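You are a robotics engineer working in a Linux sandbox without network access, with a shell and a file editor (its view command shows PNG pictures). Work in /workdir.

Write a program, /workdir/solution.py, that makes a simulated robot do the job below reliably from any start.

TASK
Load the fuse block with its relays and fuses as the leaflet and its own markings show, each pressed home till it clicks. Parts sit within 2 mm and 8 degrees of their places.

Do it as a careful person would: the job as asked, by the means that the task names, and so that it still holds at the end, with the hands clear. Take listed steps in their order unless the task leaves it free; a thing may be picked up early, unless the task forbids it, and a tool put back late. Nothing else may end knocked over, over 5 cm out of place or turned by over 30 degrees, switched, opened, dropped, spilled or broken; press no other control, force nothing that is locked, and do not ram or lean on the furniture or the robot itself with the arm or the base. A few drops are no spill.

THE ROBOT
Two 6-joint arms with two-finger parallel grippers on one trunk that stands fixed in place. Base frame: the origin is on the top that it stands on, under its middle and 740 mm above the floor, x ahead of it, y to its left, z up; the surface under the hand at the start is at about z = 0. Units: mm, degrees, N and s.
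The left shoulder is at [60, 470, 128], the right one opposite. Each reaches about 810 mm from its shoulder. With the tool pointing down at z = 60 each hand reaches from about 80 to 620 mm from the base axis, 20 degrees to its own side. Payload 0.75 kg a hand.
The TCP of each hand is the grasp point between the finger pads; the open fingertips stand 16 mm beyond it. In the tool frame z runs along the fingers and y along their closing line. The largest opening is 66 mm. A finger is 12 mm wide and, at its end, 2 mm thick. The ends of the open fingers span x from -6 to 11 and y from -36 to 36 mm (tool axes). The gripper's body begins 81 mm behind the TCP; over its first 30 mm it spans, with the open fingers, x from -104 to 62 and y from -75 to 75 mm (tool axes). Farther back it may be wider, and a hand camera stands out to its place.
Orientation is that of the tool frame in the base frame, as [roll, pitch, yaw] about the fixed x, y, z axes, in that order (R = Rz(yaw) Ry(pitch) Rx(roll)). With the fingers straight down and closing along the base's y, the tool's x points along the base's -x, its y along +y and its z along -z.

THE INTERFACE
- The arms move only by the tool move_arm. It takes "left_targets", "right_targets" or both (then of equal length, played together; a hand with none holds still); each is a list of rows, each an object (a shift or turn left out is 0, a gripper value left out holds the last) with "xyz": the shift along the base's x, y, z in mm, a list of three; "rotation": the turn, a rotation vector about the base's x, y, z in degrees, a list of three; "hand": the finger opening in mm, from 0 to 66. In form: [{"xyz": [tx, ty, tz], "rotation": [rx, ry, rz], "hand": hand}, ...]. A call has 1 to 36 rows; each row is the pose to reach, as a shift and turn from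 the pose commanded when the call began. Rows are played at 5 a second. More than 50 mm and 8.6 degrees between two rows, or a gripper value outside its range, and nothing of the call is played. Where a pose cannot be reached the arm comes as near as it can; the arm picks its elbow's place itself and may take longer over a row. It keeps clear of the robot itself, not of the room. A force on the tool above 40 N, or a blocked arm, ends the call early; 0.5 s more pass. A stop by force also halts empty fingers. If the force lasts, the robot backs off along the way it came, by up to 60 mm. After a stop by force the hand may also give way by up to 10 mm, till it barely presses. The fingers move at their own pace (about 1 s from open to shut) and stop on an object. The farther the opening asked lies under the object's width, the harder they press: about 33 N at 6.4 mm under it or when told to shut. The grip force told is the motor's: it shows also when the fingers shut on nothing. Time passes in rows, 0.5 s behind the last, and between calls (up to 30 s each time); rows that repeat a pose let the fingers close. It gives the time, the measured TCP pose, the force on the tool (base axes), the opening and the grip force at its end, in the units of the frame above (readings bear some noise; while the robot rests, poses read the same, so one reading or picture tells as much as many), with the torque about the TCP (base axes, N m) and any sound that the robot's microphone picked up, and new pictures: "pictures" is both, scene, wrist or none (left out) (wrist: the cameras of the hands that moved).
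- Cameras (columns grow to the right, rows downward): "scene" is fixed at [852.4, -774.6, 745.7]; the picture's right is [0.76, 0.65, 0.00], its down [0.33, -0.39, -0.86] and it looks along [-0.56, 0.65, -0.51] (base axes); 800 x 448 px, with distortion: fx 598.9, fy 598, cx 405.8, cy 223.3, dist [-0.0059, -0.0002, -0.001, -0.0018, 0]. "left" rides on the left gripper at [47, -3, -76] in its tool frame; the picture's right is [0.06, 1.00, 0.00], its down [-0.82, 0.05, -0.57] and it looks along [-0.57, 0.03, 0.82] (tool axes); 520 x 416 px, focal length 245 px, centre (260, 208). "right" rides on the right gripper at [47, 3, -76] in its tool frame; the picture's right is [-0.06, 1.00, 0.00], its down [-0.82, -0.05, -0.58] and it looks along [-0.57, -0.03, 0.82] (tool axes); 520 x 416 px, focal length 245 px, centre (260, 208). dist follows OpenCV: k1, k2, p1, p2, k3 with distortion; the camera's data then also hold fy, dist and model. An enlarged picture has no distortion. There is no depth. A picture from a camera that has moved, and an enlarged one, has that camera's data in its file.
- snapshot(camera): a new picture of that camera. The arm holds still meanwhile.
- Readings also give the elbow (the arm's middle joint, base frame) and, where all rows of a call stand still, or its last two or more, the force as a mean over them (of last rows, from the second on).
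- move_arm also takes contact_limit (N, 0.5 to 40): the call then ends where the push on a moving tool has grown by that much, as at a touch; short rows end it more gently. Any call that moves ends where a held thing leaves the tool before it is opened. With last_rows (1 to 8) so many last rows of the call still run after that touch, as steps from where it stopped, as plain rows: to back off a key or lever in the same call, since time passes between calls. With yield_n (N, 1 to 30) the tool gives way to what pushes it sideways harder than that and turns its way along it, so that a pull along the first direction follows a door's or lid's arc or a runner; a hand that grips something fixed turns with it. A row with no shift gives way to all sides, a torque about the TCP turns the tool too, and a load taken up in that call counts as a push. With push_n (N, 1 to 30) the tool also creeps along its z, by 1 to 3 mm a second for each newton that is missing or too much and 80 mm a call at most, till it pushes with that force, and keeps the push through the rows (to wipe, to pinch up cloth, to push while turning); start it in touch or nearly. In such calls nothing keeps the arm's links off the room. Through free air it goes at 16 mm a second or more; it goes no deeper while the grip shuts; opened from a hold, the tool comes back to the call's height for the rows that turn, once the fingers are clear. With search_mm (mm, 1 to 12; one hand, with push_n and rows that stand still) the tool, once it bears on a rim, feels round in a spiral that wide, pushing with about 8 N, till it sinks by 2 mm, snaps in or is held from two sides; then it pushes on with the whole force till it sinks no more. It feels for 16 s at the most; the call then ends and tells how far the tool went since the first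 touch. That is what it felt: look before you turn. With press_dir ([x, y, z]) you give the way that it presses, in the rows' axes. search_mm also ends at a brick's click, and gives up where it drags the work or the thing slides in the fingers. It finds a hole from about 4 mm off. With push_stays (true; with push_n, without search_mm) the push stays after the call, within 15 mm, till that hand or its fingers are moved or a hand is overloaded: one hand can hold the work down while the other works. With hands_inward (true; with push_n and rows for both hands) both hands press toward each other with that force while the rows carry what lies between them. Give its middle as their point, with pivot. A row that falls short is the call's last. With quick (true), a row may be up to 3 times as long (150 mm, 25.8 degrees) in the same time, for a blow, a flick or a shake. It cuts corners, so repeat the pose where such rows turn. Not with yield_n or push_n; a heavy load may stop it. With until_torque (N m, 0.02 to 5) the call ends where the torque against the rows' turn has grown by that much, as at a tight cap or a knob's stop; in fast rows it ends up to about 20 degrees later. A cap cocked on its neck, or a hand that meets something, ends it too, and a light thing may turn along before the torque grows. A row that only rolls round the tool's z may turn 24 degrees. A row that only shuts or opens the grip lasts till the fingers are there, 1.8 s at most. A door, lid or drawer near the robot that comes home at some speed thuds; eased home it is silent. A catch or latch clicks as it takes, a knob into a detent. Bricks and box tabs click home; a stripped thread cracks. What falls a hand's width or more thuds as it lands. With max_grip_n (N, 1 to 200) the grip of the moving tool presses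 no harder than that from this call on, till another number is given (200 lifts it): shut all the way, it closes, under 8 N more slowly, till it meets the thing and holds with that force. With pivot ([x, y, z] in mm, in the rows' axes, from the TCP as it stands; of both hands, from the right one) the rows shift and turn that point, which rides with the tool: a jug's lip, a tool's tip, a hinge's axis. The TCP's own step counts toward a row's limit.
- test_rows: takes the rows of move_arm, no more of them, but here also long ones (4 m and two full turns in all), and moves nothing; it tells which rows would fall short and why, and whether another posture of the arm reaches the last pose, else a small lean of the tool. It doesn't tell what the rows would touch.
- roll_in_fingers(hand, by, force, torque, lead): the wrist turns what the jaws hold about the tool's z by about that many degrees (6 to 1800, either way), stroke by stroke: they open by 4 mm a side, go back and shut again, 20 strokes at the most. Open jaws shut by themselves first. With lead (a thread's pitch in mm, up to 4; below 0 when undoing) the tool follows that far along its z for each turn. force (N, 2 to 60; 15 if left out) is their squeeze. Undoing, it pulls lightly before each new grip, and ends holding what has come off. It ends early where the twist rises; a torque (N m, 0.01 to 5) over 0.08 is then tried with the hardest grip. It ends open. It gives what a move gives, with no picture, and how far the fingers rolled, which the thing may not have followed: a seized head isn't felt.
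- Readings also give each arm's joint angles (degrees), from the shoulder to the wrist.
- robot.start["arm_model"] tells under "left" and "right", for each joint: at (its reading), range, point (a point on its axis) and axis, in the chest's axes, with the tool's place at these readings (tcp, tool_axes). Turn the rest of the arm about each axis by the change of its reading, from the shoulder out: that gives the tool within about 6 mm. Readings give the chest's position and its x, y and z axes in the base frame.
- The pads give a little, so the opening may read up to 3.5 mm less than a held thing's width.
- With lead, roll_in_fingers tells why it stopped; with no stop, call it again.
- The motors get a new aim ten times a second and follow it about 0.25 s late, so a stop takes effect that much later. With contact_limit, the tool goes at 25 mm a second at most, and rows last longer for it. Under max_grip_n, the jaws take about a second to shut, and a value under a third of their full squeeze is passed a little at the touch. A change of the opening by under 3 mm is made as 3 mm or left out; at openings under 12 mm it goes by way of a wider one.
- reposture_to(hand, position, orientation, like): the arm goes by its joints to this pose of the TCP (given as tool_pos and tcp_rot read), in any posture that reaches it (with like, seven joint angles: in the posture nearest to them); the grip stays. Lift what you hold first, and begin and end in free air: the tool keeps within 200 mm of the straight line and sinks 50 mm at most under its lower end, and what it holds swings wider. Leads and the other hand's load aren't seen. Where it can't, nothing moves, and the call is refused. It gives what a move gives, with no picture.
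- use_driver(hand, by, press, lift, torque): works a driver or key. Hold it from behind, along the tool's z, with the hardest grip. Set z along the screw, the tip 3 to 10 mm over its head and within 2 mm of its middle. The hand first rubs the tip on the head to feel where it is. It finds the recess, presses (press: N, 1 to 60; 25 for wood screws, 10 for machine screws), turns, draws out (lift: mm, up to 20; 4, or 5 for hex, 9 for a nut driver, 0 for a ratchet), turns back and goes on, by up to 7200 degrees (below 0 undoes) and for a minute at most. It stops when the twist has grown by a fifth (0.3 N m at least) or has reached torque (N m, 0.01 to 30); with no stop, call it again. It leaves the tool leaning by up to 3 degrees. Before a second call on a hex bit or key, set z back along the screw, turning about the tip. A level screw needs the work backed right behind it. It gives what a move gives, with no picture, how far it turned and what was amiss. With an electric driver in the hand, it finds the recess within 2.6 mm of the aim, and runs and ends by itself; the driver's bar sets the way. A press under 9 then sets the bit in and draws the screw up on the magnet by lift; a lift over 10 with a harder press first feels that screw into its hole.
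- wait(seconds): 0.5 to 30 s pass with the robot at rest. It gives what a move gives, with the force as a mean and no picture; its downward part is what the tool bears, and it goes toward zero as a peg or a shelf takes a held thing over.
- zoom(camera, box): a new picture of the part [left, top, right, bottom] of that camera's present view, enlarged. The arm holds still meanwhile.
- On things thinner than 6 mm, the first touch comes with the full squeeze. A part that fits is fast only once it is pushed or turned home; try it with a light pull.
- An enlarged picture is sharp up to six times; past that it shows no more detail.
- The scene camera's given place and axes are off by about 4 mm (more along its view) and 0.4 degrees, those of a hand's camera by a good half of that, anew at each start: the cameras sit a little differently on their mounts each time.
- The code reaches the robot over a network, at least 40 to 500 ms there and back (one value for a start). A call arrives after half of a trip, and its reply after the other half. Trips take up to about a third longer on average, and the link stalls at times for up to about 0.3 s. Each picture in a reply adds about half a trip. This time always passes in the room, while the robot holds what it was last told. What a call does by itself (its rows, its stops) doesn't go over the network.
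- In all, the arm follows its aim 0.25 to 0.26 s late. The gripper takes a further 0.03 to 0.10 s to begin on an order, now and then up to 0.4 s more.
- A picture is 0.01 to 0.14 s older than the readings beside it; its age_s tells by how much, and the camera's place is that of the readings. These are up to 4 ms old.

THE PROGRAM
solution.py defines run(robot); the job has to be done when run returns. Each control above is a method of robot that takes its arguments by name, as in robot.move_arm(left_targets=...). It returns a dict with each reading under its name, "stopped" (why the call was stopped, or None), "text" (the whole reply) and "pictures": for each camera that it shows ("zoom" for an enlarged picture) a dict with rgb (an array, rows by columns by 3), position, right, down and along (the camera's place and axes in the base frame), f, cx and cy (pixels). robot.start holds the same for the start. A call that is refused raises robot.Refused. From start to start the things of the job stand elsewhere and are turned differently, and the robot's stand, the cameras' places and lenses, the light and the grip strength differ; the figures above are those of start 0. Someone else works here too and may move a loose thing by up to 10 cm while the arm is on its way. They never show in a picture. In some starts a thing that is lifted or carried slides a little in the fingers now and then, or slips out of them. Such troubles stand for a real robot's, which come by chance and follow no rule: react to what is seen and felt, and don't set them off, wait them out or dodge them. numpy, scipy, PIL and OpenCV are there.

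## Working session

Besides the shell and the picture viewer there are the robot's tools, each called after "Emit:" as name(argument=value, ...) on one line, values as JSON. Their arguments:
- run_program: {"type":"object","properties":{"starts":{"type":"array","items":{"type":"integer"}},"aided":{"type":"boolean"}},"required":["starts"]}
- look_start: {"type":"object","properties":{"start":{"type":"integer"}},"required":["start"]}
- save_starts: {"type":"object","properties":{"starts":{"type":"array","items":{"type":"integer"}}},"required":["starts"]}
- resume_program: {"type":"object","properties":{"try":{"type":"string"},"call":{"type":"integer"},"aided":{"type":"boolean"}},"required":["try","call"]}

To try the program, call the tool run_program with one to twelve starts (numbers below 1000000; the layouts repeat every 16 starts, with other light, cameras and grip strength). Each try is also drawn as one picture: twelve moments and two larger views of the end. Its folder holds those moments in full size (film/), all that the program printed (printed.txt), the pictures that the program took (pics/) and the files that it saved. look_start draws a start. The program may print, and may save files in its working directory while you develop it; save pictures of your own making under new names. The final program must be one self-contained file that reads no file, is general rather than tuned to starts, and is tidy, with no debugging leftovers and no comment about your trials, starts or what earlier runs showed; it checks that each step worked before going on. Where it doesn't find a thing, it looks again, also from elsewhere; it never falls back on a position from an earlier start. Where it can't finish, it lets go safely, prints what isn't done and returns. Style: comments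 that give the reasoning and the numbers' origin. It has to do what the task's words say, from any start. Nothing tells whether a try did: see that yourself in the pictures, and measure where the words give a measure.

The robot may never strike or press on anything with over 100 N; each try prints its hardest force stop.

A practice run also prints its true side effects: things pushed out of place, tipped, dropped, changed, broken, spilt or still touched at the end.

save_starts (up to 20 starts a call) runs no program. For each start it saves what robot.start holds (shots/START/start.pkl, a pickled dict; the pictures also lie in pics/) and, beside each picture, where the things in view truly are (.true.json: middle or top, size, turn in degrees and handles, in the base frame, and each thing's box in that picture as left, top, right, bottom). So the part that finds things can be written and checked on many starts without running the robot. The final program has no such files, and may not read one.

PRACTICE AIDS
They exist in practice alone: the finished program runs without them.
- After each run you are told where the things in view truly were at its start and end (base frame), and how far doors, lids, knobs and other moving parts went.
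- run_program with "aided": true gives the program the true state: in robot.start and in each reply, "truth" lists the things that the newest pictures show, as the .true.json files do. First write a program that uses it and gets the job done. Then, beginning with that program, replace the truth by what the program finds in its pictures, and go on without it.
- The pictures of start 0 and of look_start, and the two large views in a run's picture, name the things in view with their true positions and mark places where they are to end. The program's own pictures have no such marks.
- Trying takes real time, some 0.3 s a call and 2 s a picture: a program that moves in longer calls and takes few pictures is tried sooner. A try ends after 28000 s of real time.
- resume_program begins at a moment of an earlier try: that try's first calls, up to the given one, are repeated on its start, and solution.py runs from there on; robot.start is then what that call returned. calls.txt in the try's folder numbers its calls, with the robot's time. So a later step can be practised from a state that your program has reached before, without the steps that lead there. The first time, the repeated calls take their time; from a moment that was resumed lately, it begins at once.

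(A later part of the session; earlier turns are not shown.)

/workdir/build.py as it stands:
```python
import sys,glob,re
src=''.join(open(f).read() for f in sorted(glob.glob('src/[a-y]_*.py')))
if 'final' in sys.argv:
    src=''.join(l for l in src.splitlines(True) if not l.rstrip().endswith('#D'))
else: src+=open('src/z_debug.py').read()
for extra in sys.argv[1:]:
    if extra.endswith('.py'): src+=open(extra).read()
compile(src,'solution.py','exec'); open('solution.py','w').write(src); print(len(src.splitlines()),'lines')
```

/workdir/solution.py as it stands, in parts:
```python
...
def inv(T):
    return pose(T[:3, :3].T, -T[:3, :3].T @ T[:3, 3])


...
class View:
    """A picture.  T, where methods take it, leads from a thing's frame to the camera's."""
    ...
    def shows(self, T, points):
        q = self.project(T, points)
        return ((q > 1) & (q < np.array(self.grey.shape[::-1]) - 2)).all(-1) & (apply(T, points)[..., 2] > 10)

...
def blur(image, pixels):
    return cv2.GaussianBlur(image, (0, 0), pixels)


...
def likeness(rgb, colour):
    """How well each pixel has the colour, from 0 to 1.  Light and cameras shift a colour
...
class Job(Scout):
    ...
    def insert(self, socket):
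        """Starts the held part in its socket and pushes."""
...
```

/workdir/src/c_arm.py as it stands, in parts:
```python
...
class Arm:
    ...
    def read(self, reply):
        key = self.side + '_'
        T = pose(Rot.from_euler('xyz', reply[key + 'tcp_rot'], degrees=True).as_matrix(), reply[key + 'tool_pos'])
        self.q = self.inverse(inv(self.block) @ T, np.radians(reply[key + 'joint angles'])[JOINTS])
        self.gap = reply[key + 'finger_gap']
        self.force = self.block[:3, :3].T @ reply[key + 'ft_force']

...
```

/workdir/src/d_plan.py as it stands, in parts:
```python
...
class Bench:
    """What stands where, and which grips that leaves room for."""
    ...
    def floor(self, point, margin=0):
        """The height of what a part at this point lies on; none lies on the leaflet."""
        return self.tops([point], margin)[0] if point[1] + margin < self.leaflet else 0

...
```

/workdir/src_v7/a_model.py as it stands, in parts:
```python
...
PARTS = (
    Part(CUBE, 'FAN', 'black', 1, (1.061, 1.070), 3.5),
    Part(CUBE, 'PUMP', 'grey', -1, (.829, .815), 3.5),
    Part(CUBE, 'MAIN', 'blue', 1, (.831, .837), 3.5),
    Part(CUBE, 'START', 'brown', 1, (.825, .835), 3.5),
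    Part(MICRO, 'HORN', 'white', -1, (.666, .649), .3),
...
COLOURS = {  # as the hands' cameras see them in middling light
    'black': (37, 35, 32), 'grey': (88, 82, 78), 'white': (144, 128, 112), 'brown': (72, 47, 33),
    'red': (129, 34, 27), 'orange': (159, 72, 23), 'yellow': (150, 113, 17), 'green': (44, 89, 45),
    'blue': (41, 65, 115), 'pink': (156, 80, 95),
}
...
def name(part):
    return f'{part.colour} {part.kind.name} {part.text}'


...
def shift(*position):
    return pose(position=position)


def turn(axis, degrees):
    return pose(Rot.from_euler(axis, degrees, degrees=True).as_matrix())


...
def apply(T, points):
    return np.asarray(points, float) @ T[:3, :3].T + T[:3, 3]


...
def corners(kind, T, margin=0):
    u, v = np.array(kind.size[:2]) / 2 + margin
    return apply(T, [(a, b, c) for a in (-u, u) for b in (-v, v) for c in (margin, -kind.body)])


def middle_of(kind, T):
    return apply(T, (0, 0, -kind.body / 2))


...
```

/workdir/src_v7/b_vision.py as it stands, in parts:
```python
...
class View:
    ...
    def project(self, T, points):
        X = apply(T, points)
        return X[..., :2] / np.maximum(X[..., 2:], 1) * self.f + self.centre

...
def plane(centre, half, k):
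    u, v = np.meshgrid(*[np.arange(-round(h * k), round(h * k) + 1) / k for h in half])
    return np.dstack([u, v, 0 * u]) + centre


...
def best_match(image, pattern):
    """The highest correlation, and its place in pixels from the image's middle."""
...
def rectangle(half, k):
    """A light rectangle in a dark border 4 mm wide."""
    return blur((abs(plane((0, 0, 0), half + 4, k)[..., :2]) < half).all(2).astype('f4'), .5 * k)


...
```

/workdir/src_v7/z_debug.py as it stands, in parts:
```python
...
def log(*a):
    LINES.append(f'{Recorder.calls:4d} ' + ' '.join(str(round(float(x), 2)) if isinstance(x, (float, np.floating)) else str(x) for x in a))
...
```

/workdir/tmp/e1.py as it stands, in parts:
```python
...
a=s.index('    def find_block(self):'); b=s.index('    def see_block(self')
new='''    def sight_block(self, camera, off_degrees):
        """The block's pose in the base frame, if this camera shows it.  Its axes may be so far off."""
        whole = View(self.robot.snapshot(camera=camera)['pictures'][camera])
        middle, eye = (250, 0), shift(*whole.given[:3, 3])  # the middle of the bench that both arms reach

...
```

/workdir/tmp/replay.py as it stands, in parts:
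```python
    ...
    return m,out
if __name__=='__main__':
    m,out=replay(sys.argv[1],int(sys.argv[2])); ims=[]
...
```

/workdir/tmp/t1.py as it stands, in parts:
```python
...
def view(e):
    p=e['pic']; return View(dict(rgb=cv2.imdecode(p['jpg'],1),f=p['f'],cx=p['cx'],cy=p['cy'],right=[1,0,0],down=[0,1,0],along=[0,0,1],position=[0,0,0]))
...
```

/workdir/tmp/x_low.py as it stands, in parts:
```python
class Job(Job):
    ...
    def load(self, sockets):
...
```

View /workdir/tmp/a.png

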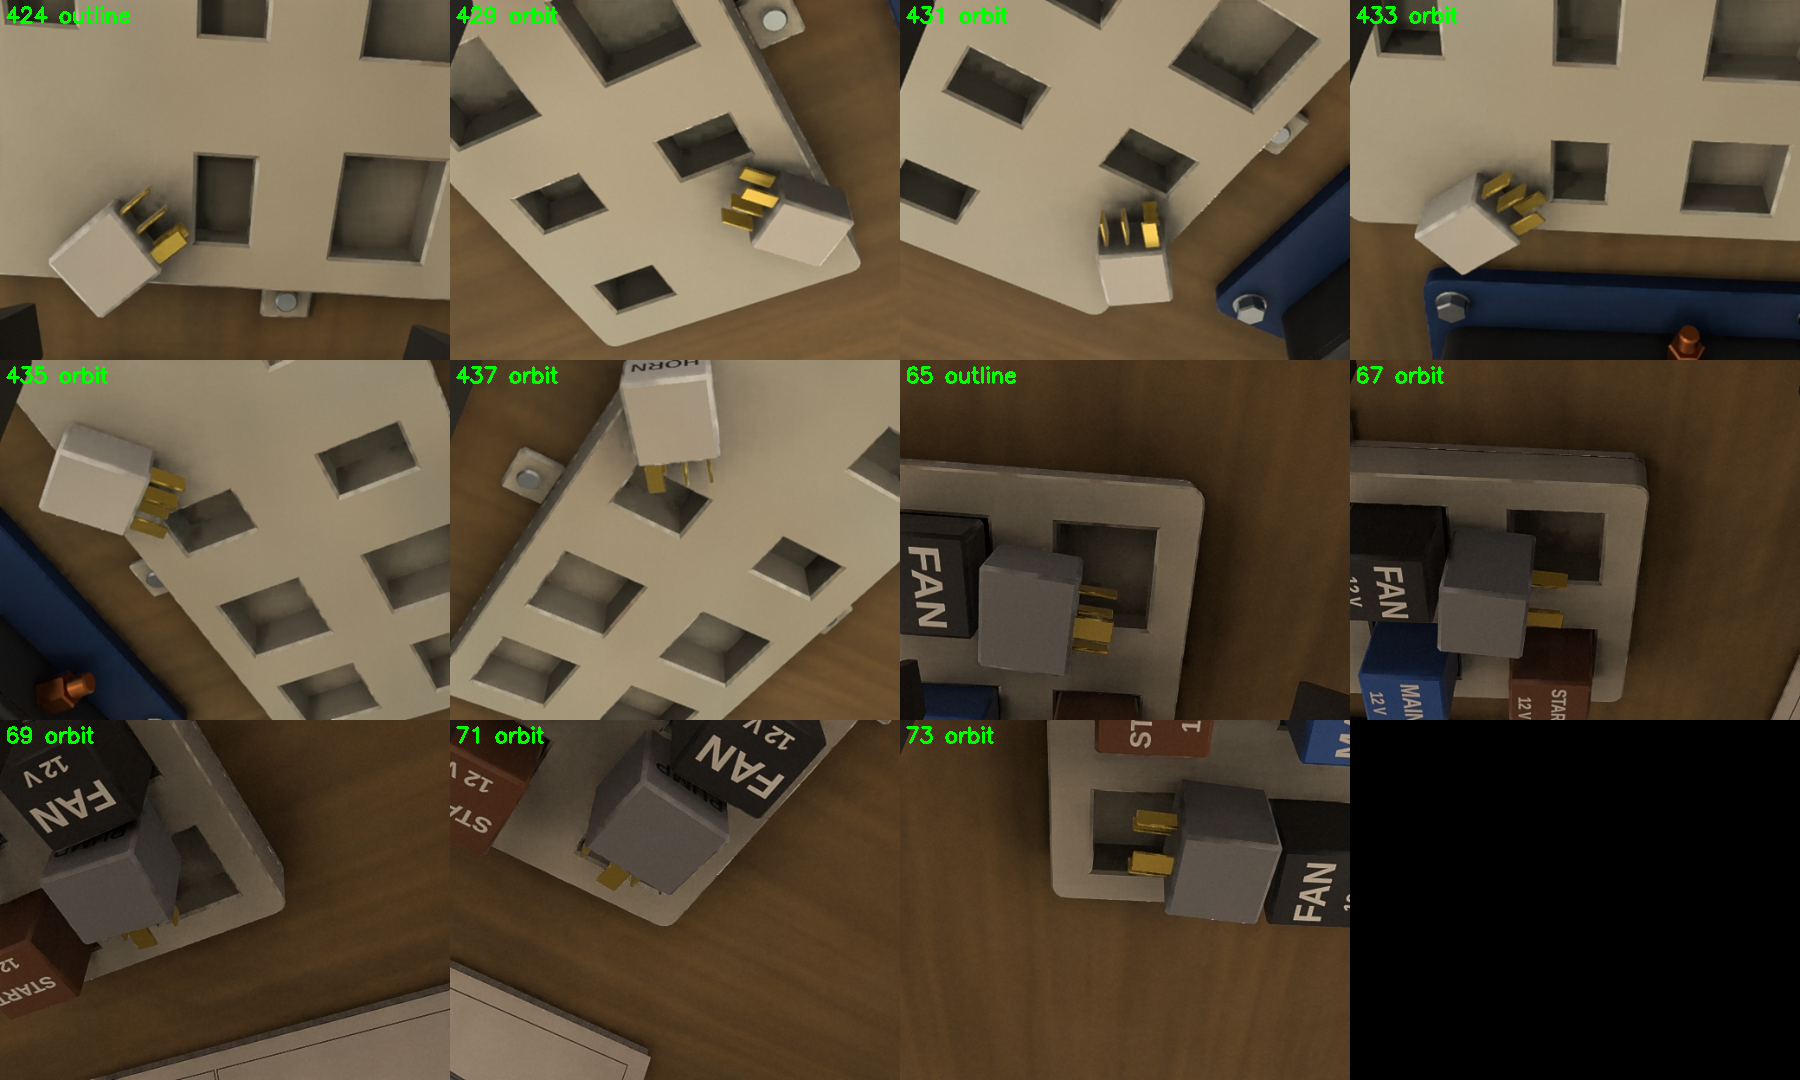

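```bash
cd /workdir && cat src/b_vision.py
```

```text
# ----------------------------------------------------------------------- seeing

class View:
    """A picture.  T, where methods take it, leads from a thing's frame to the camera's."""

    def __init__(self, picture):
        self.rgb = picture['rgb']
        self.grey = cv2.cvtColor(self.rgb, cv2.COLOR_RGB2GRAY).astype('f4')
        self.f, self.centre = picture['f'], np.array([picture['cx'], picture['cy']])
        axes = np.array([picture['right'], picture['down'], picture['along']]).T
        self.given = pose(Rot.from_matrix(axes).as_matrix(), picture['position'])

    def project(self, T, points):
        X = apply(T, points)
        return X[..., :2] / np.maximum(X[..., 2:], 1) * self.f + self.centre

    def shows(self, T, points):
        q = self.project(T, points)
        return ((q > 1) & (q < np.array(self.grey.shape[::-1]) - 2)).all(-1) & (apply(T, points)[..., 2] > 10)

    def plan(self, T, centre, half, k, image=None):
        """The level plane round centre as seen from straight above, k pixels to the mm."""
        q = self.project(T, plane(centre, half, k)).astype('f4')
        return cv2.remap(self.grey if image is None else image, q[..., 0], q[..., 1], cv2.INTER_LINEAR)

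    def paint_out(self, T, points):
        """Covers the body with these corners in a colour that no part has."""
        if (apply(T, points)[:, 2] > 10).all():
            outline = cv2.convexHull(self.project(T, points).astype('i4'))
            self.rgb = cv2.fillConvexPoly(self.rgb.copy(), outline, (0, 255, 255))

    def box(self, T, point, radius):
        """The zoom box that holds a ball round the point, enlarged six times at most."""
        size = np.array(self.grey.shape[::-1], float)
        half = size * np.clip(radius * self.f / max(apply(T, point)[2], 1) / size[1], 1 / 12, .5)
        middle = np.clip(self.project(T, point), half, size - half)
        return [int(round(x)) for x in (*(middle - half), *(middle + half))]


def plane(centre, half, k):
    u, v = np.meshgrid(*[np.arange(-round(h * k), round(h * k) + 1) / k for h in half])
    return np.dstack([u, v, 0 * u]) + centre


def blur(image, pixels):
    return cv2.GaussianBlur(image, (0, 0), pixels)


def lettering(labels, centre, half, k, scale=(1, 1)):
    """Draws words (text, u, v) on the grid of plane(): 1 on the ink, 0 beside it."""
    size, fine = [2 * round(h * k) + 1 for h in half], 5
    image = np.zeros((size[1] * fine, size[0] * fine), 'u1')
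    for text, u, v in labels:
        height, starts = WORDS[text]
        width = max(1, round(height / 5 * scale[1] * k * fine) - 1)
        for letter, start in zip(text, starts):
            for stroke in GLYPHS[letter].split(';'):
                P = np.array([p.split(',') for p in stroke.split()], float) * height / 20
                P = (P + [start, -height / 2]) * scale + [u - centre[0], v - centre[1]]
                P = (P * k + np.array(size) / 2) * fine - .5
                cv2.polylines(image, [np.round(P * 16).astype('i4')], False, 255, width, cv2.LINE_AA, 4)
    return cv2.resize(image.astype('f4') / 255, size, interpolation=cv2.INTER_AREA)


def best_match(image, pattern):
    """The highest correlation, and its place in pixels from the image's middle."""
    R = cv2.matchTemplate(image, pattern, cv2.TM_CCOEFF_NORMED)
    _, score, _, (x, y) = cv2.minMaxLoc(R)
    if x in (0, R.shape[1] - 1) or y in (0, R.shape[0] - 1):
        return 0., np.zeros(2)
    sides = np.array([[R[y, x - 1], R[y - 1, x]], [R[y, x + 1], R[y + 1, x]]])
    between = .5 * (sides[0] - sides[1]) / np.minimum(sides.sum(0) - 2 * score, -1e-9)
    return score, np.array([x, y]) + between - (np.array(R.shape[::-1]) - 1) / 2


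def light_strokes(view, T, centre, half, k):
    """A plan of what is white and narrower than 6 mm, as the deck's lettering is."""
    plan = view.plan(T, centre, half, 2 * k, view.rgb.min(2).astype('f4'))
    plan = cv2.morphologyEx(plan, cv2.MORPH_TOPHAT, np.ones((round(6 * k) * 2 + 1,) * 2))
    plan = np.minimum(plan, np.percentile(plan, 99.5))
    return blur(plan, 2.)[::2, ::2] + np.random.default_rng(0).normal(0, .5, plane(centre, half, k).shape[:2]).astype('f4')


DECK_MIDDLE, DECK_HALF = np.array([0, -18, DECK]), np.array([116, 52])  # the span of its lettering


def search_block(view, middle, reach):
    """Poses in the base frame at which the deck's lettering may lie, the likeliest first."""
    k = .5
    plan = light_strokes(view, inv(view.given), (*middle, DECK), (reach + 130,) * 2, k)
    pattern = blur(lettering(LABELS, DECK_MIDDLE, DECK_HALF, k), 1.)
    found = []
    for yaw in range(0, 360, 2):
        warp = cv2.getRotationMatrix2D(((plan.shape[0] - 1) / 2,) * 2, yaw, 1)
        score, at = best_match(cv2.warpAffine(plan, warp, plan.shape), pattern)
        found.append((score, yaw, shift(*middle, 0) @ turn('z', yaw) @ shift(*(at / k - DECK_MIDDLE[:2]), 0)))
    tops = [f for i, f in enumerate(found) if f[0] >= max(found[(i + j) % len(found)][0] for j in range(-5, 6))]
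    return [f[2] for f in sorted(tops, key=lambda f: -f[0])[:3]]


def rough_deck(view, T):
    """Slides all the lettering at once into place: an uncalibrated arm is up to 25 mm and 6 degrees off."""
    k, best = 1., (0, T)
    pattern = blur(lettering(LABELS, DECK_MIDDLE, DECK_HALF, k), 1.)
    eye = inv(T)[:3, 3]
    for rise in range(-16, 17, 8):
        for yaw in range(-6, 7, 2):
            trial = T @ shift(*eye) @ turn('z', yaw) @ shift(*(-eye + [0, 0, rise]))
            score, at = best_match(light_strokes(view, trial, DECK_MIDDLE, DECK_HALF + 36, k), pattern)
            if score > best[0]:
                best = (score, trial @ shift(*at / k, 0))
    return best[1]


@lru_cache(None)
def deck_marks(letters, k):
    """Every run of so many letters on the deck: its middle, half size and pattern."""
    marks = []
    for label in LABELS:
        text, u, v = label
        height, starts = WORDS[text]
        edges = (*starts, -starts[0])
        for a, b in zip(edges, edges[letters:]):
            if b - a > 4:  # a lone I could slide along itself
                centre = np.array([u + (a + b) / 2, v, DECK])
                half = np.round(np.array([(b - a) / 2 + .5, height / 2 + 1]) * k) / k
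                marks.append((centre, half, blur(lettering([label], centre, half, k), .3 * k)))
    return marks


def fit_points(view, T, points, pixels, noise, prior, spread):
    """Least squares for T.  What the points leave open stays as the prior has it,
    whose spread is that of the camera's own shift and turn."""
    for _ in range(6):
        X = apply(T, points)
        z = X[:, 2:]
        miss = (pixels - view.project(T, points)) * z / view.f
        D = np.stack([np.c_[z / z, 0 * z, -X[:, :1] / z], np.c_[0 * z, z / z, -X[:, 1:2] / z]], 1) @ T[:3, :3]
        J = np.concatenate([D, np.cross(points[:, None], D)], 2)
        weight = 1 / np.hypot(noise, np.linalg.norm(miss, axis=1) / 2)  # stray matches count less
        R = T[:3, :3]
        to_camera = np.block([[R, np.cross(np.eye(3), T[:3, 3]) @ R], [0 * R, R]])
        A = np.vstack([(J * weight[:, None, None]).reshape(-1, 6), to_camera / spread[:, None]])
        b = np.r_[(miss * weight[:, None]).ravel(), -to_twist(T @ inv(prior)) / spread]
        T = T @ from_twist(np.linalg.lstsq(A, b, rcond=None)[0])
    return T, np.linalg.norm(miss, axis=1)


def fit_deck(view, T, off_mm, off_degrees):
    """Refines T on the deck's letters.  Gives T and how many letters agree with it."""
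    prior, spread, k = T, np.array([off_mm] * 3 + [np.radians(off_degrees)] * 3), 4
    # Pairs of letters are told apart from 7 mm off; single ones still show when fingers hide the rest.
    for letters, reach, least in ((2, 7, .72), (2, 3, .72), (1, 1.5, .85), (1, 1, .85)):
        points, pixels = [], []
        for centre, half, pattern in deck_marks(letters, k):
            if view.shows(T, centre + [[-half[0], -half[1], 0], [half[0], half[1], 0]]).all():
                score, at = best_match(view.plan(T, centre, half + reach, k), pattern)
                if score > least:
                    points.append(centre)
                    pixels.append(view.project(T, centre + [*at / k, 0]))
        if not points:
            return prior, 0
        T, miss = fit_points(view, T, np.array(points), np.array(pixels), reach / 10, prior, spread)
    return T, int((miss < .25).sum())


@lru_cache(None)
def face(part, k):
    """The lettering on a part's top: its middle, half size and pattern."""
    height, starts = WORDS[part.text]
    centre = np.array([0, part.lift, 0])
    half = np.round((np.array([-starts[0], height / 2]) * part.scale + .8) * k) / k
    return centre, half, lettering([(part.text, 0, part.lift)], centre, half, k, part.scale)


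def inked(view, T, part, centre, half, k):
    """A plan of a part's top that keeps only strokes.  The fingers' shadows cross the lettering,
    and taken for ink they would put the blades 4 mm off."""
    plan = blur(view.plan(T, centre, np.add(half, 2), k), .1 * k)
    two_strokes = WORDS[part.text][0] * part.scale[1] * .4
    disc = cv2.getStructuringElement(cv2.MORPH_ELLIPSE, (round(two_strokes * k) | 1,) * 2)
    if part.ink > 0:
        ink = (plan - cv2.morphologyEx(plan, cv2.MORPH_OPEN, disc)) / 100
    else:
        ink = 1 - plan / (cv2.morphologyEx(plan, cv2.MORPH_CLOSE, disc) + 2)
    return ink[2 * k:-2 * k, 2 * k:-2 * k]


def spot_parts(view, T, middle, half):
    """The parts that stand in a tray round middle, as (score, part, pose, colour).  The colour
    counts as well, since a 50 matches the pattern of a 60 nearly as well as its own."""
    k, found = 3, []
    for part in PARTS:
        centre, size, pattern = face(part, k)
        level = np.array([*middle, part.kind.stored])
        R = cv2.matchTemplate(view.plan(T, level, half, k), part.ink * blur(pattern, .3 * k), cv2.TM_CCOEFF_NORMED)
        places = plane(level - centre, half - size, k)
        for y, x in np.argwhere((R > .7) & (R == cv2.dilate(R, np.ones((8 * k, 8 * k))))):
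            colour = np.median(view.plan(T, places[y, x], np.array(part.kind.size[:2]) / 2 - 1, k, view.rgb), (0, 1))
            found.append((R[y, x] + .1 * likeness(colour, COLOURS[part.colour]), part, shift(*places[y, x]), colour))
    return found


def facing(T):
    """The cosine of the angle under which the camera sees a part's top."""
    return inv(T)[2, 3] / np.linalg.norm(T[:3, 3])


def match_face(view, guesses, part, reach, depth):
    """Slides the part's lettering round each guess at its T, by reach along the top and by depth
    across it.  Gives (score, T), the best first."""
    k, found = 3, []
    centre, half, ink = face(part, k)
    for T in guesses:
        # The lettering matches while its size is right within 2 percent.
        steps = int(depth / max(.04 * np.linalg.norm(T[:3, 3]) * facing(T), .7)) + 1
        for across in np.linspace(-depth, depth, 2 * steps + 1):
            trial = T @ shift(0, 0, across)
            score, at = best_match(inked(view, trial, part, centre, half + reach, k), blur(ink, .4 * k))
            found.append((score, trial @ shift(*at / k, 0)))
    return sorted(found, key=lambda f: -f[0])


def fit_face(view, T, part, spread):
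    """Refines a part's T on the lettering of its top.  spread is how far T may be off, in the
    part's axes.  Gives T and the share of the picture's contrast that the lettering explains."""
    k, prior, spread = 6, T, np.r_[spread[:3], np.radians(spread[3:])]
    centre, half, ink = face(part, k)
    X = plane(centre, half, k).reshape(-1, 3)
    for soft in (.7, .7, .5, .5, .4, .4) + (.25,) * 8:
        pattern = blur(ink, soft * k)
        image = blur(inked(view, T, part, centre, half, k), (soft - .08) * k)
        # Brightness and contrast are fitted 2.5 mm at a time.
        mean, level = blur(pattern, 2.5 * k), blur(image, 2.5 * k)
        gain = (blur(pattern * image, 2.5 * k) - mean * level) / (blur(pattern ** 2, 2.5 * k) - mean ** 2 + 1e-4)
        gain = np.maximum(gain, .02)
        miss = (level + gain * (pattern - mean) - image).ravel()
        slope = np.stack([(g * gain).ravel() for g in np.gradient(pattern, 1 / k)[::-1]], 1)
        ray = X - inv(T)[:3, 3]
        slope = np.c_[slope, -(slope * ray[:, :2]).sum(1) / ray[:, 2]]
        J = np.c_[slope, np.cross(X, slope)]
        noise = 25 * miss.var() + 1e-7  # about 25 neighbouring samples err alike
        T = T @ from_twist(np.linalg.solve(J.T @ J / noise + np.diag(spread ** -2.),
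                                           J.T @ miss / noise - to_twist(inv(prior) @ T) / spread ** 2))
    return T, 1 - miss.var() / ((image - level).var() + 1e-7)


def read_face(view, matches, part, spread):
    """The part's T and share, from the best of the matches."""
    best = (np.eye(4), 0)
    for score, T in matches[:4]:
        if score > .4 and best[1] < .85:
            best = max(best, fit_face(view, T, part, spread), key=lambda fit: fit[1])
    return best


def likeness(rgb, colour):
    """How well each pixel has the colour, from 0 to 1.  Light and cameras shift a colour
    by 0.05 between red and blue, but by only 0.015 in green; shade halves its brightness."""
    wanted = np.log(np.add(colour, 15.))
    r, g, b = np.moveaxis(np.log(rgb + 15.) - wanted, -1, 0)
    vivid = np.ptp(wanted)  # gloss and shade dull the vivid ones
    d = ((r - b) / (.2 + .2 * vivid)) ** 2 + ((g - (r + b) / 2) / (.05 + .1 * vivid)) ** 2 + ((r + g + b) / 1.4) ** 2
    return np.exp(-d / 2).astype('f4')


def spot_colour(view, T, kind, colour, middle):
    """Patches of this colour and of this kind's size in an unenlarged picture, as (score, point)."""
    k, half, size = .7, (260, 320), min(kind.size[:2]) / 2 + 3
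    points = plane(middle, half, k)
    x, y = np.moveaxis((view.project(T, points) - view.centre) / view.f, -1, 0)
    beside_fingers = (y < -.24) | (abs(x) < .33 + .33 * y)
    clear = cv2.erode((view.shows(T, points) & beside_fingers).astype('u1'), np.ones((9, 9)))
    like = likeness(blur(view.plan(T, middle, half, k, view.rgb), 1), colour)
    ring = np.max([np.roll(blur(like, .4 * size * k), (round(a * k), round(b * k)), (0, 1))
                   for a, b in 28 * np.array([(1, 0), (-1, 0), (0, 1), (0, -1), (.7, .7), (.7, -.7), (-.7, .7), (-.7, -.7)])], 0)
    R = (blur(like, .6 * size * k) - .5 * ring - .5 * blur(like, 25 * k)) * clear
    return [(float(R[i, j]), points[i, j]) for i, j in np.argwhere((R > .1) & (R == cv2.dilate(R, np.ones((25, 25)))))]


def rectangle(half, k):
    """A light rectangle in a dark border 4 mm wide."""
    return blur((abs(plane((0, 0, 0), half + 4, k)[..., :2]) < half).all(2).astype('f4'), .5 * k)


def match_outline(view, T, kind, colour, floor):
    """Fits a lying or upturned body to the patch of this colour near the point on the floor, seen from
    above.  Gives the correlation and one of the poses that have this outline."""
    k, found = 2, []
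    for R in (turn('x', 180), turn('x', 90), turn('y', 90)):
        half = abs(R[:3, :3]) @ (*kind.size[:2], kind.body) / 2
        for yaw in range(0, 180, 5):
            P = shift(*floor) @ shift(0, 0, 2 * half[2]) @ turn('z', yaw)
            plan = likeness(blur(view.plan(T @ P, (0, 0, 0), half[:2] + 28, k, view.rgb), 1), colour)
            # The grain keeps a faint patch from correlating as well as a plain one.
            grain = np.random.default_rng(0).normal(0, .12, plan.shape).astype('f4')
            score, at = best_match(plan + grain, rectangle(half[:2], k))
            found.append((score, P @ shift(*at / k, -half[2]) @ R @ shift(0, 0, kind.body / 2)))
    return max(found, key=lambda f: f[0])


def find_pocket(view, T, kind, pocket):
    """Where an empty pocket lies that is expected at that pose: a dark hole in the light tray."""
    k, half = 3, np.array(kind.size[:2]) / 2 + 1.5
    plan = view.plan(T @ at_height(pocket, TRAY_TOP), (0, 0, 0), half + 22, k)
    score, at = best_match(np.maximum(plan, .75 * np.percentile(plan, 70)), -rectangle(half, k))
    log('  pocket', score, at / k)  #D
    return pocket @ shift(*at / k, 0) if score > .5 else pocket
```

```bash
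cd /workdir && cat > tmp/coll_brass.py <<'E'
import pickle,glob,re,os,numpy as np
out=[]
for d in sorted(glob.glob('runs/*')):
    if not os.path.exists(d+'/log.txt') or not os.path.exists(d+'/log.pkl'): continue
    txt=open(d+'/log.txt').read()
    if 'DROPPED' not in txt: continue
    drops=[]
    for m in re.finditer(r'(\d+) DROPPED \w (\w+ \w+ relay \w+) \[[^\]]*\] \[([^\]]*)\]',txt):
        c=int(m.group(1)); nm=m.group(2)
        nxt=[int(x) for x in re.findall(r'(\d+) == '+nm,txt) if int(x)>c]
        drops.append((c,nxt[0] if nxt else c+120,nm,np.array(m.group(3).split(),float)))
    if not drops: continue
    try: L=pickle.load(open(d+'/log.pkl','rb'))
    except Exception as e: print(d,e); continue
    for c,e,nm,p in drops:
        n=0
        for k in L:
            if k.get('kind') in('scan','outline') and k['part']==nm and c<=k['call']<=min(e,c+120) and 'pic' in k:
                out.append(dict(k,run=d,truth=p,drop=c)); n+=1
        if n: print(d[5:],nm,p.round(),n,end=' | ')
pickle.dump(out,open('tmp/brass.pkl','wb')); print(len(out))
E
python tmp/coll_brass.py | cut -c1-6000
```

```text
031_start0 green micro relay FOG [-296.  -49.   26.] 4 | 031_start0 white micro relay HORN [-187.  126.    8.] 8 | 031_start2 blue cube relay MAIN [-238.   76.   31.] 4 | 031_start7 black cube relay FAN [-167.  100.   14.] 4 | 031_start7 black micro relay WIPE [-421.  -76.    7.] 4 | 032_start0 green micro relay FOG [-369.  -31.   20.] 5 | 032_start0 white micro relay HORN [-181.   32.    9.] 8 | 032_start2 blue cube relay MAIN [-239.   87.   35.] 5 | 033_start0 green micro relay FOG [-293.  -90.   37.] 1 | 033_start0 white micro relay HORN [-172.   24.   16.] 6 | 033_start4 black cube relay FAN [-219.   -7.   31.] 6 | 033_start6 blue cube relay MAIN [27. 47. 64.] 1 |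 033_start6 brown cube relay START [134. 186.  18.] 9 | 033_start6 green micro relay FOG [-326.  -20.    8.] 6 | 033_start6 black micro relay WIPE [-178.  -27.    7.] 1 | 033_start9 brown cube relay START [-216.   81.   25.] 1 | 033_start9 black micro relay WIPE [-369.  -34.    8.] 6 | 033_start9 white micro relay HORN [-103.   17.   54.] 9 | 043_start1 black micro relay WIPE [-274.  -34.   23.] 1 | 043_start11 grey cube relay PUMP [-279.   69.   22.] 1 | 043_start11 black cube relay FAN [-278.   17.   22.] 1 | 043_start11 white micro relay HORN [-211.  -59.   25.] 9 | 043_start20 brown cube relay START [-226.   66.   23.] 1 | 043_start20 blue cube relay MAIN [-227.   21.   22.] 1 | 043_start20 black cube relay FAN [-277.   13.   22.] 1 | 043_start20 green micro relay FOG [-274.  -92.   30.] 1 | 043_start29 grey cube relay PUMP [-269.   54.   32.] 12 | 043_start42 grey cube relay PUMP [-403.   81.   13.] 6 | 043_start42 black micro relay WIPE [-281.  -21.   25.] 1 | 043_start6 black cube relay FAN [-276.   15.   22.] 1 | 043_start6 blue cube relay MAIN [-226.   19.   23.] 1 | 043_start6 green micro relay FOG [-271.  -81.   23.] 1 | 043_start6 white micro relay HORN [-222.  -48.   24.] 1 | 127
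```

```bash
cd /workdir && python build.py >/dev/null && cat > tmp/br1.py <<'E'
import sys; sys.path.insert(0,'.')
from solution import *
D=pickle.load(open('tmp/brass.pkl','rb'))
def mk(k):
    p=k['pic']; return View(dict(rgb=cv2.imdecode(p['jpg'],1),f=p['f'],cx=p['cx'],cy=p['cy'],right=[1,0,0],down=[0,1,0],along=[0,0,1],position=[0,0,0]))
def brass(rgb):
    r,g,b=np.moveaxis(np.log(rgb+15.),-1,0)
    return r,g,b
if __name__=='__main__':
    ims=[];seen=set()
    for i,k in enumerate(D):
        if k['kind']!='outline' or (k['run'],k['drop']) in seen: continue
        v=mk(k); T=inv(k['camera'])
        if not v.shows(T,k['truth']): continue
        if abs(k['truth'][2]-22)<1.5 : continue
        seen.add((k['run'],k['drop']))
        like=likeness(blur(v.rgb,1),(130,98,28))
        im=np.vstack([cv2.resize(v.rgb[:,:,::-1],(300,240)),cv2.resize(np.dstack([like*255]*3).astype('u1'),(300,240))])
        cv2.putText(im,str(i),(5,22),0,.7,(0,255,0),2); ims.append(im)
    while len(ims)%6: ims.append(0*ims[0])
    cv2.imwrite('tmp/a.png',np.vstack([np.hstack(ims[i:i+6]) for i in range(0,len(ims),6)]))
E
python tmp/br1.py
```

```text
(no output)
```

View /workdir/tmp/a.png

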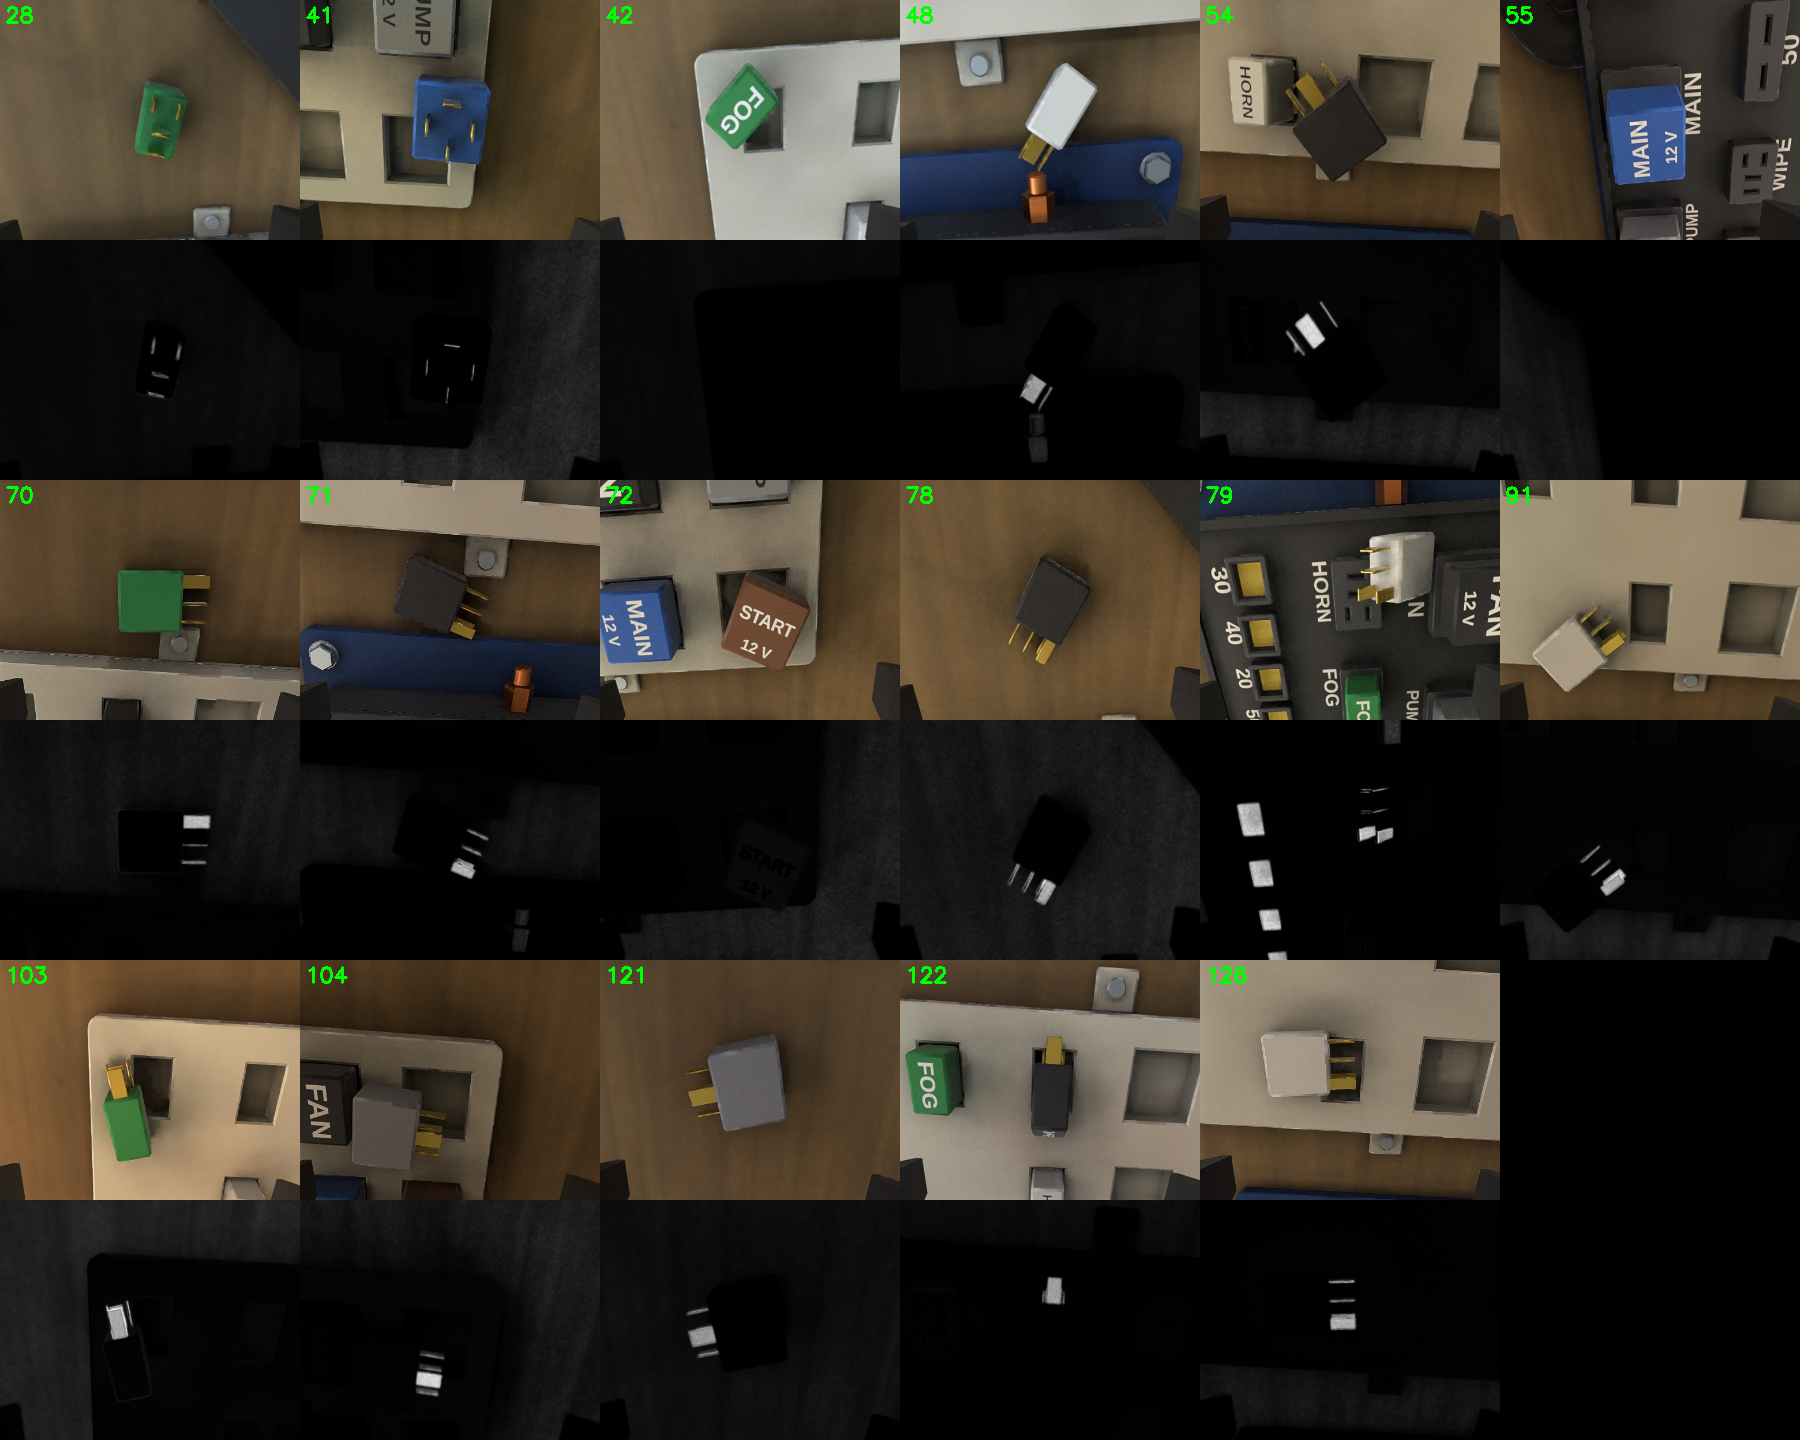

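```bash
cd /workdir && cat > tmp/br2.py <<'E'
exec(open('tmp/br1.py').read().split("if __name__")[0])
BRASS=(130,98,28)
PN={name(p):p for p in PARTS}
B=Bench([])
def match_outline2(view, T, kind, colour, floor, by_blades):
    k, found = 2, []
    body = likeness(blur(view.rgb, 1.5), colour)
    brass = (likeness(blur(view.rgb, .7), BRASS) > .35).astype('f4')
    for R in (turn('x', 180), turn('x', 90), turn('y', 90)):
        half = abs(R[:3, :3]) @ (*kind.size[:2], kind.body) / 2
        span = abs(R[:2, :3]) @ (kind.size[0]*.7, kind.size[1]-9, 11) / 2
        for yaw in range(0, 360, 5):
            P = shift(*floor) @ shift(0, 0, 2 * half[2]) @ turn('z', yaw)
            plan = view.plan(T @ P, (0, 0, 0), half[:2] + 44, k, body)
            grain = np.random.default_rng(0).normal(0, .12, plan.shape).astype('f4')
            pattern = rectangle(half[:2], k)
            blades = view.plan(T @ P, apply(R, (0, 0, -kind.size[2] / 2)) - (0, 0, half[2]), half[:2] + 44, k, brass)
            blades = cv2.morphologyEx(blades, cv2.MORPH_CLOSE, np.ones((10 * k+1, 10 * k+1)))
            p2 = blur((abs(plane((0, 0, 0), half[:2] + 4, k)[..., :2]) < span).all(2).astype('f4'), .5 * k)
            score, at = best_match(np.dstack([plan + grain, blades]), np.dstack([pattern, p2]))
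            found.append((score, P @ shift(*at / k, -half[2]) @ R @ shift(0, 0, kind.body / 2)))
    return max(found, key=lambda f: f[0])
ims=[]
for i,k in enumerate(D):
    part=PN[k['part']]
    if k['kind']!='outline' or np.ptp(COLOURS[part.colour])>35 and i not in (28,41,103): continue
    v=mk(k); T=inv(k['camera']); shown=v.shows(T,k['truth'])
    p=k['truth']+[9,-9,0] if shown else middle_of(part.kind,k['P'])
    fl=B.floor(k['truth'] if shown else p)
    t=time.time(); s,P=match_outline2(v,T,part.kind,k['colour'],(*p[:2],fl),True)
    print(i,k['part'],shown,round(k['score'],2),round(s,2),(middle_of(part.kind,P)-k['truth']) if shown else '',round(time.time()-t,1))
    if shown or s>.5:
        im=v.rgb[:,:,::-1].copy(); q=v.project(T,corners(part.kind,P)).astype(int)
        for a in range(8):
            for b in range(a):
                if bin(a^b).count('1')==1: cv2.line(im,tuple(q[a]),tuple(q[b]),(0,0,255) if a%2==0 and b%2==0 else (0,255,0),2)
        im=cv2.resize(im,(300,240)); cv2.putText(im,f'{i} {s:.2f}',(5,22),0,.7,(0,255,0),2); ims.append(im)
while len(ims)%6: ims.append(0*ims[0])
cv2.imwrite('tmp/a.png',np.vstack([np.hstack(ims[i:i+6]) for i in range(0,len(ims),6)]))
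E
python tmp/br2.py
```

```text
28 green micro relay FOG True 0.73 0.71 [ 3.99 -0.76 -6.59] 2.1
33 white micro relay HORN False 0.59 0.57  2.0
34 white micro relay HORN False 0.51 0.47  2.1
35 white micro relay HORN False 0.52 0.5  2.1
36 white micro relay HORN False 0.46 0.53  2.0
41 blue cube relay MAIN True 0.83 0.64 [-2.94 -6.   -2.8 ] 2.1
43 white micro relay HORN False 0.52 0.45  2.1
48 white micro relay HORN True 0.95 0.86 [-0.23  2.5  -4.26] 2.3
49 black cube relay FAN False 0.75 0.59  2.4
54 black cube relay FAN True 0.77 0.84 [4.97 8.69 1.4 ] 2.3
71 black micro relay WIPE True 0.89 0.84 [ 5.67 -0.02  0.38] 2.0
73 black micro relay WIPE False 0.86 0.71  2.1
78 black micro relay WIPE True 0.94 0.86 [-10.68   1.57  -0.65] 2.0
79 white micro relay HORN True 0.71 0.59 [ -8.04   0.86 -11.76] 2.0
84 white micro relay HORN True 0.72 0.68 [ -5.66   1.02 -11.76] 2.0
85 white micro relay HORN False 0.65 0.57  1.9
86 white micro relay HORN False 0.6 0.56  2.0
87 white micro relay HORN False 0.51 0.52  2.2
88 black micro relay WIPE True 0.62 0.55 [33.15 12.08  6.57] 2.1
89 grey cube relay PUMP True 0.55 0.43 [45.53 11.2  10.62] 2.3
90 black cube relay FAN True 0.58 0.54 [ -3.13 -39.33  10.62] 2.2
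91 white micro relay HORN True 0.58 0.77 [ 4.86 -2.84  0.79] 1.9
96 white micro relay HORN False 0.7 0.59  2.0
97 white micro relay HORN False 0.33 0.28  2.0
98 white micro relay HORN False 0.41 0.36  2.0
99 white micro relay HORN False 0.53 0.44  2.1
102 black cube relay FAN True 0.68 0.54 [ -5.27 -34.31  10.28] 2.4
103 green micro relay FOG True 0.93 0.87 [8.13 6.9  0.24] 2.0
104 grey cube relay PUMP True 0.61 0.75 [-1.16 -3.93  0.68] 2.2
109 grey cube relay PUMP False 0.65 0.53  2.3
110 grey cube relay PUMP False 0.63 0.51  2.3
111 grey cube relay PUMP False 0.65 0.52  2.1
112 grey cube relay PUMP True 0.56 0.74 [-1.58 -3.39  0.68] 2.3
116 grey cube relay PUMP False 0.63 0.5  2.2
121 grey cube relay PUMP True 0.92 0.89 [ 1.76 -1.2   0.61] 2.2
122 black micro relay WIPE True 0.86 0.85 [ 6.93 -6.93  4.54] 2.1
123 black cube relay FAN True 0.48 0.55 [ -5.32 -35.62  10.27] 2.1
126 white micro relay HORN True 0.61 0.67 [-5.32 -0.04  2.75] 2.0
```

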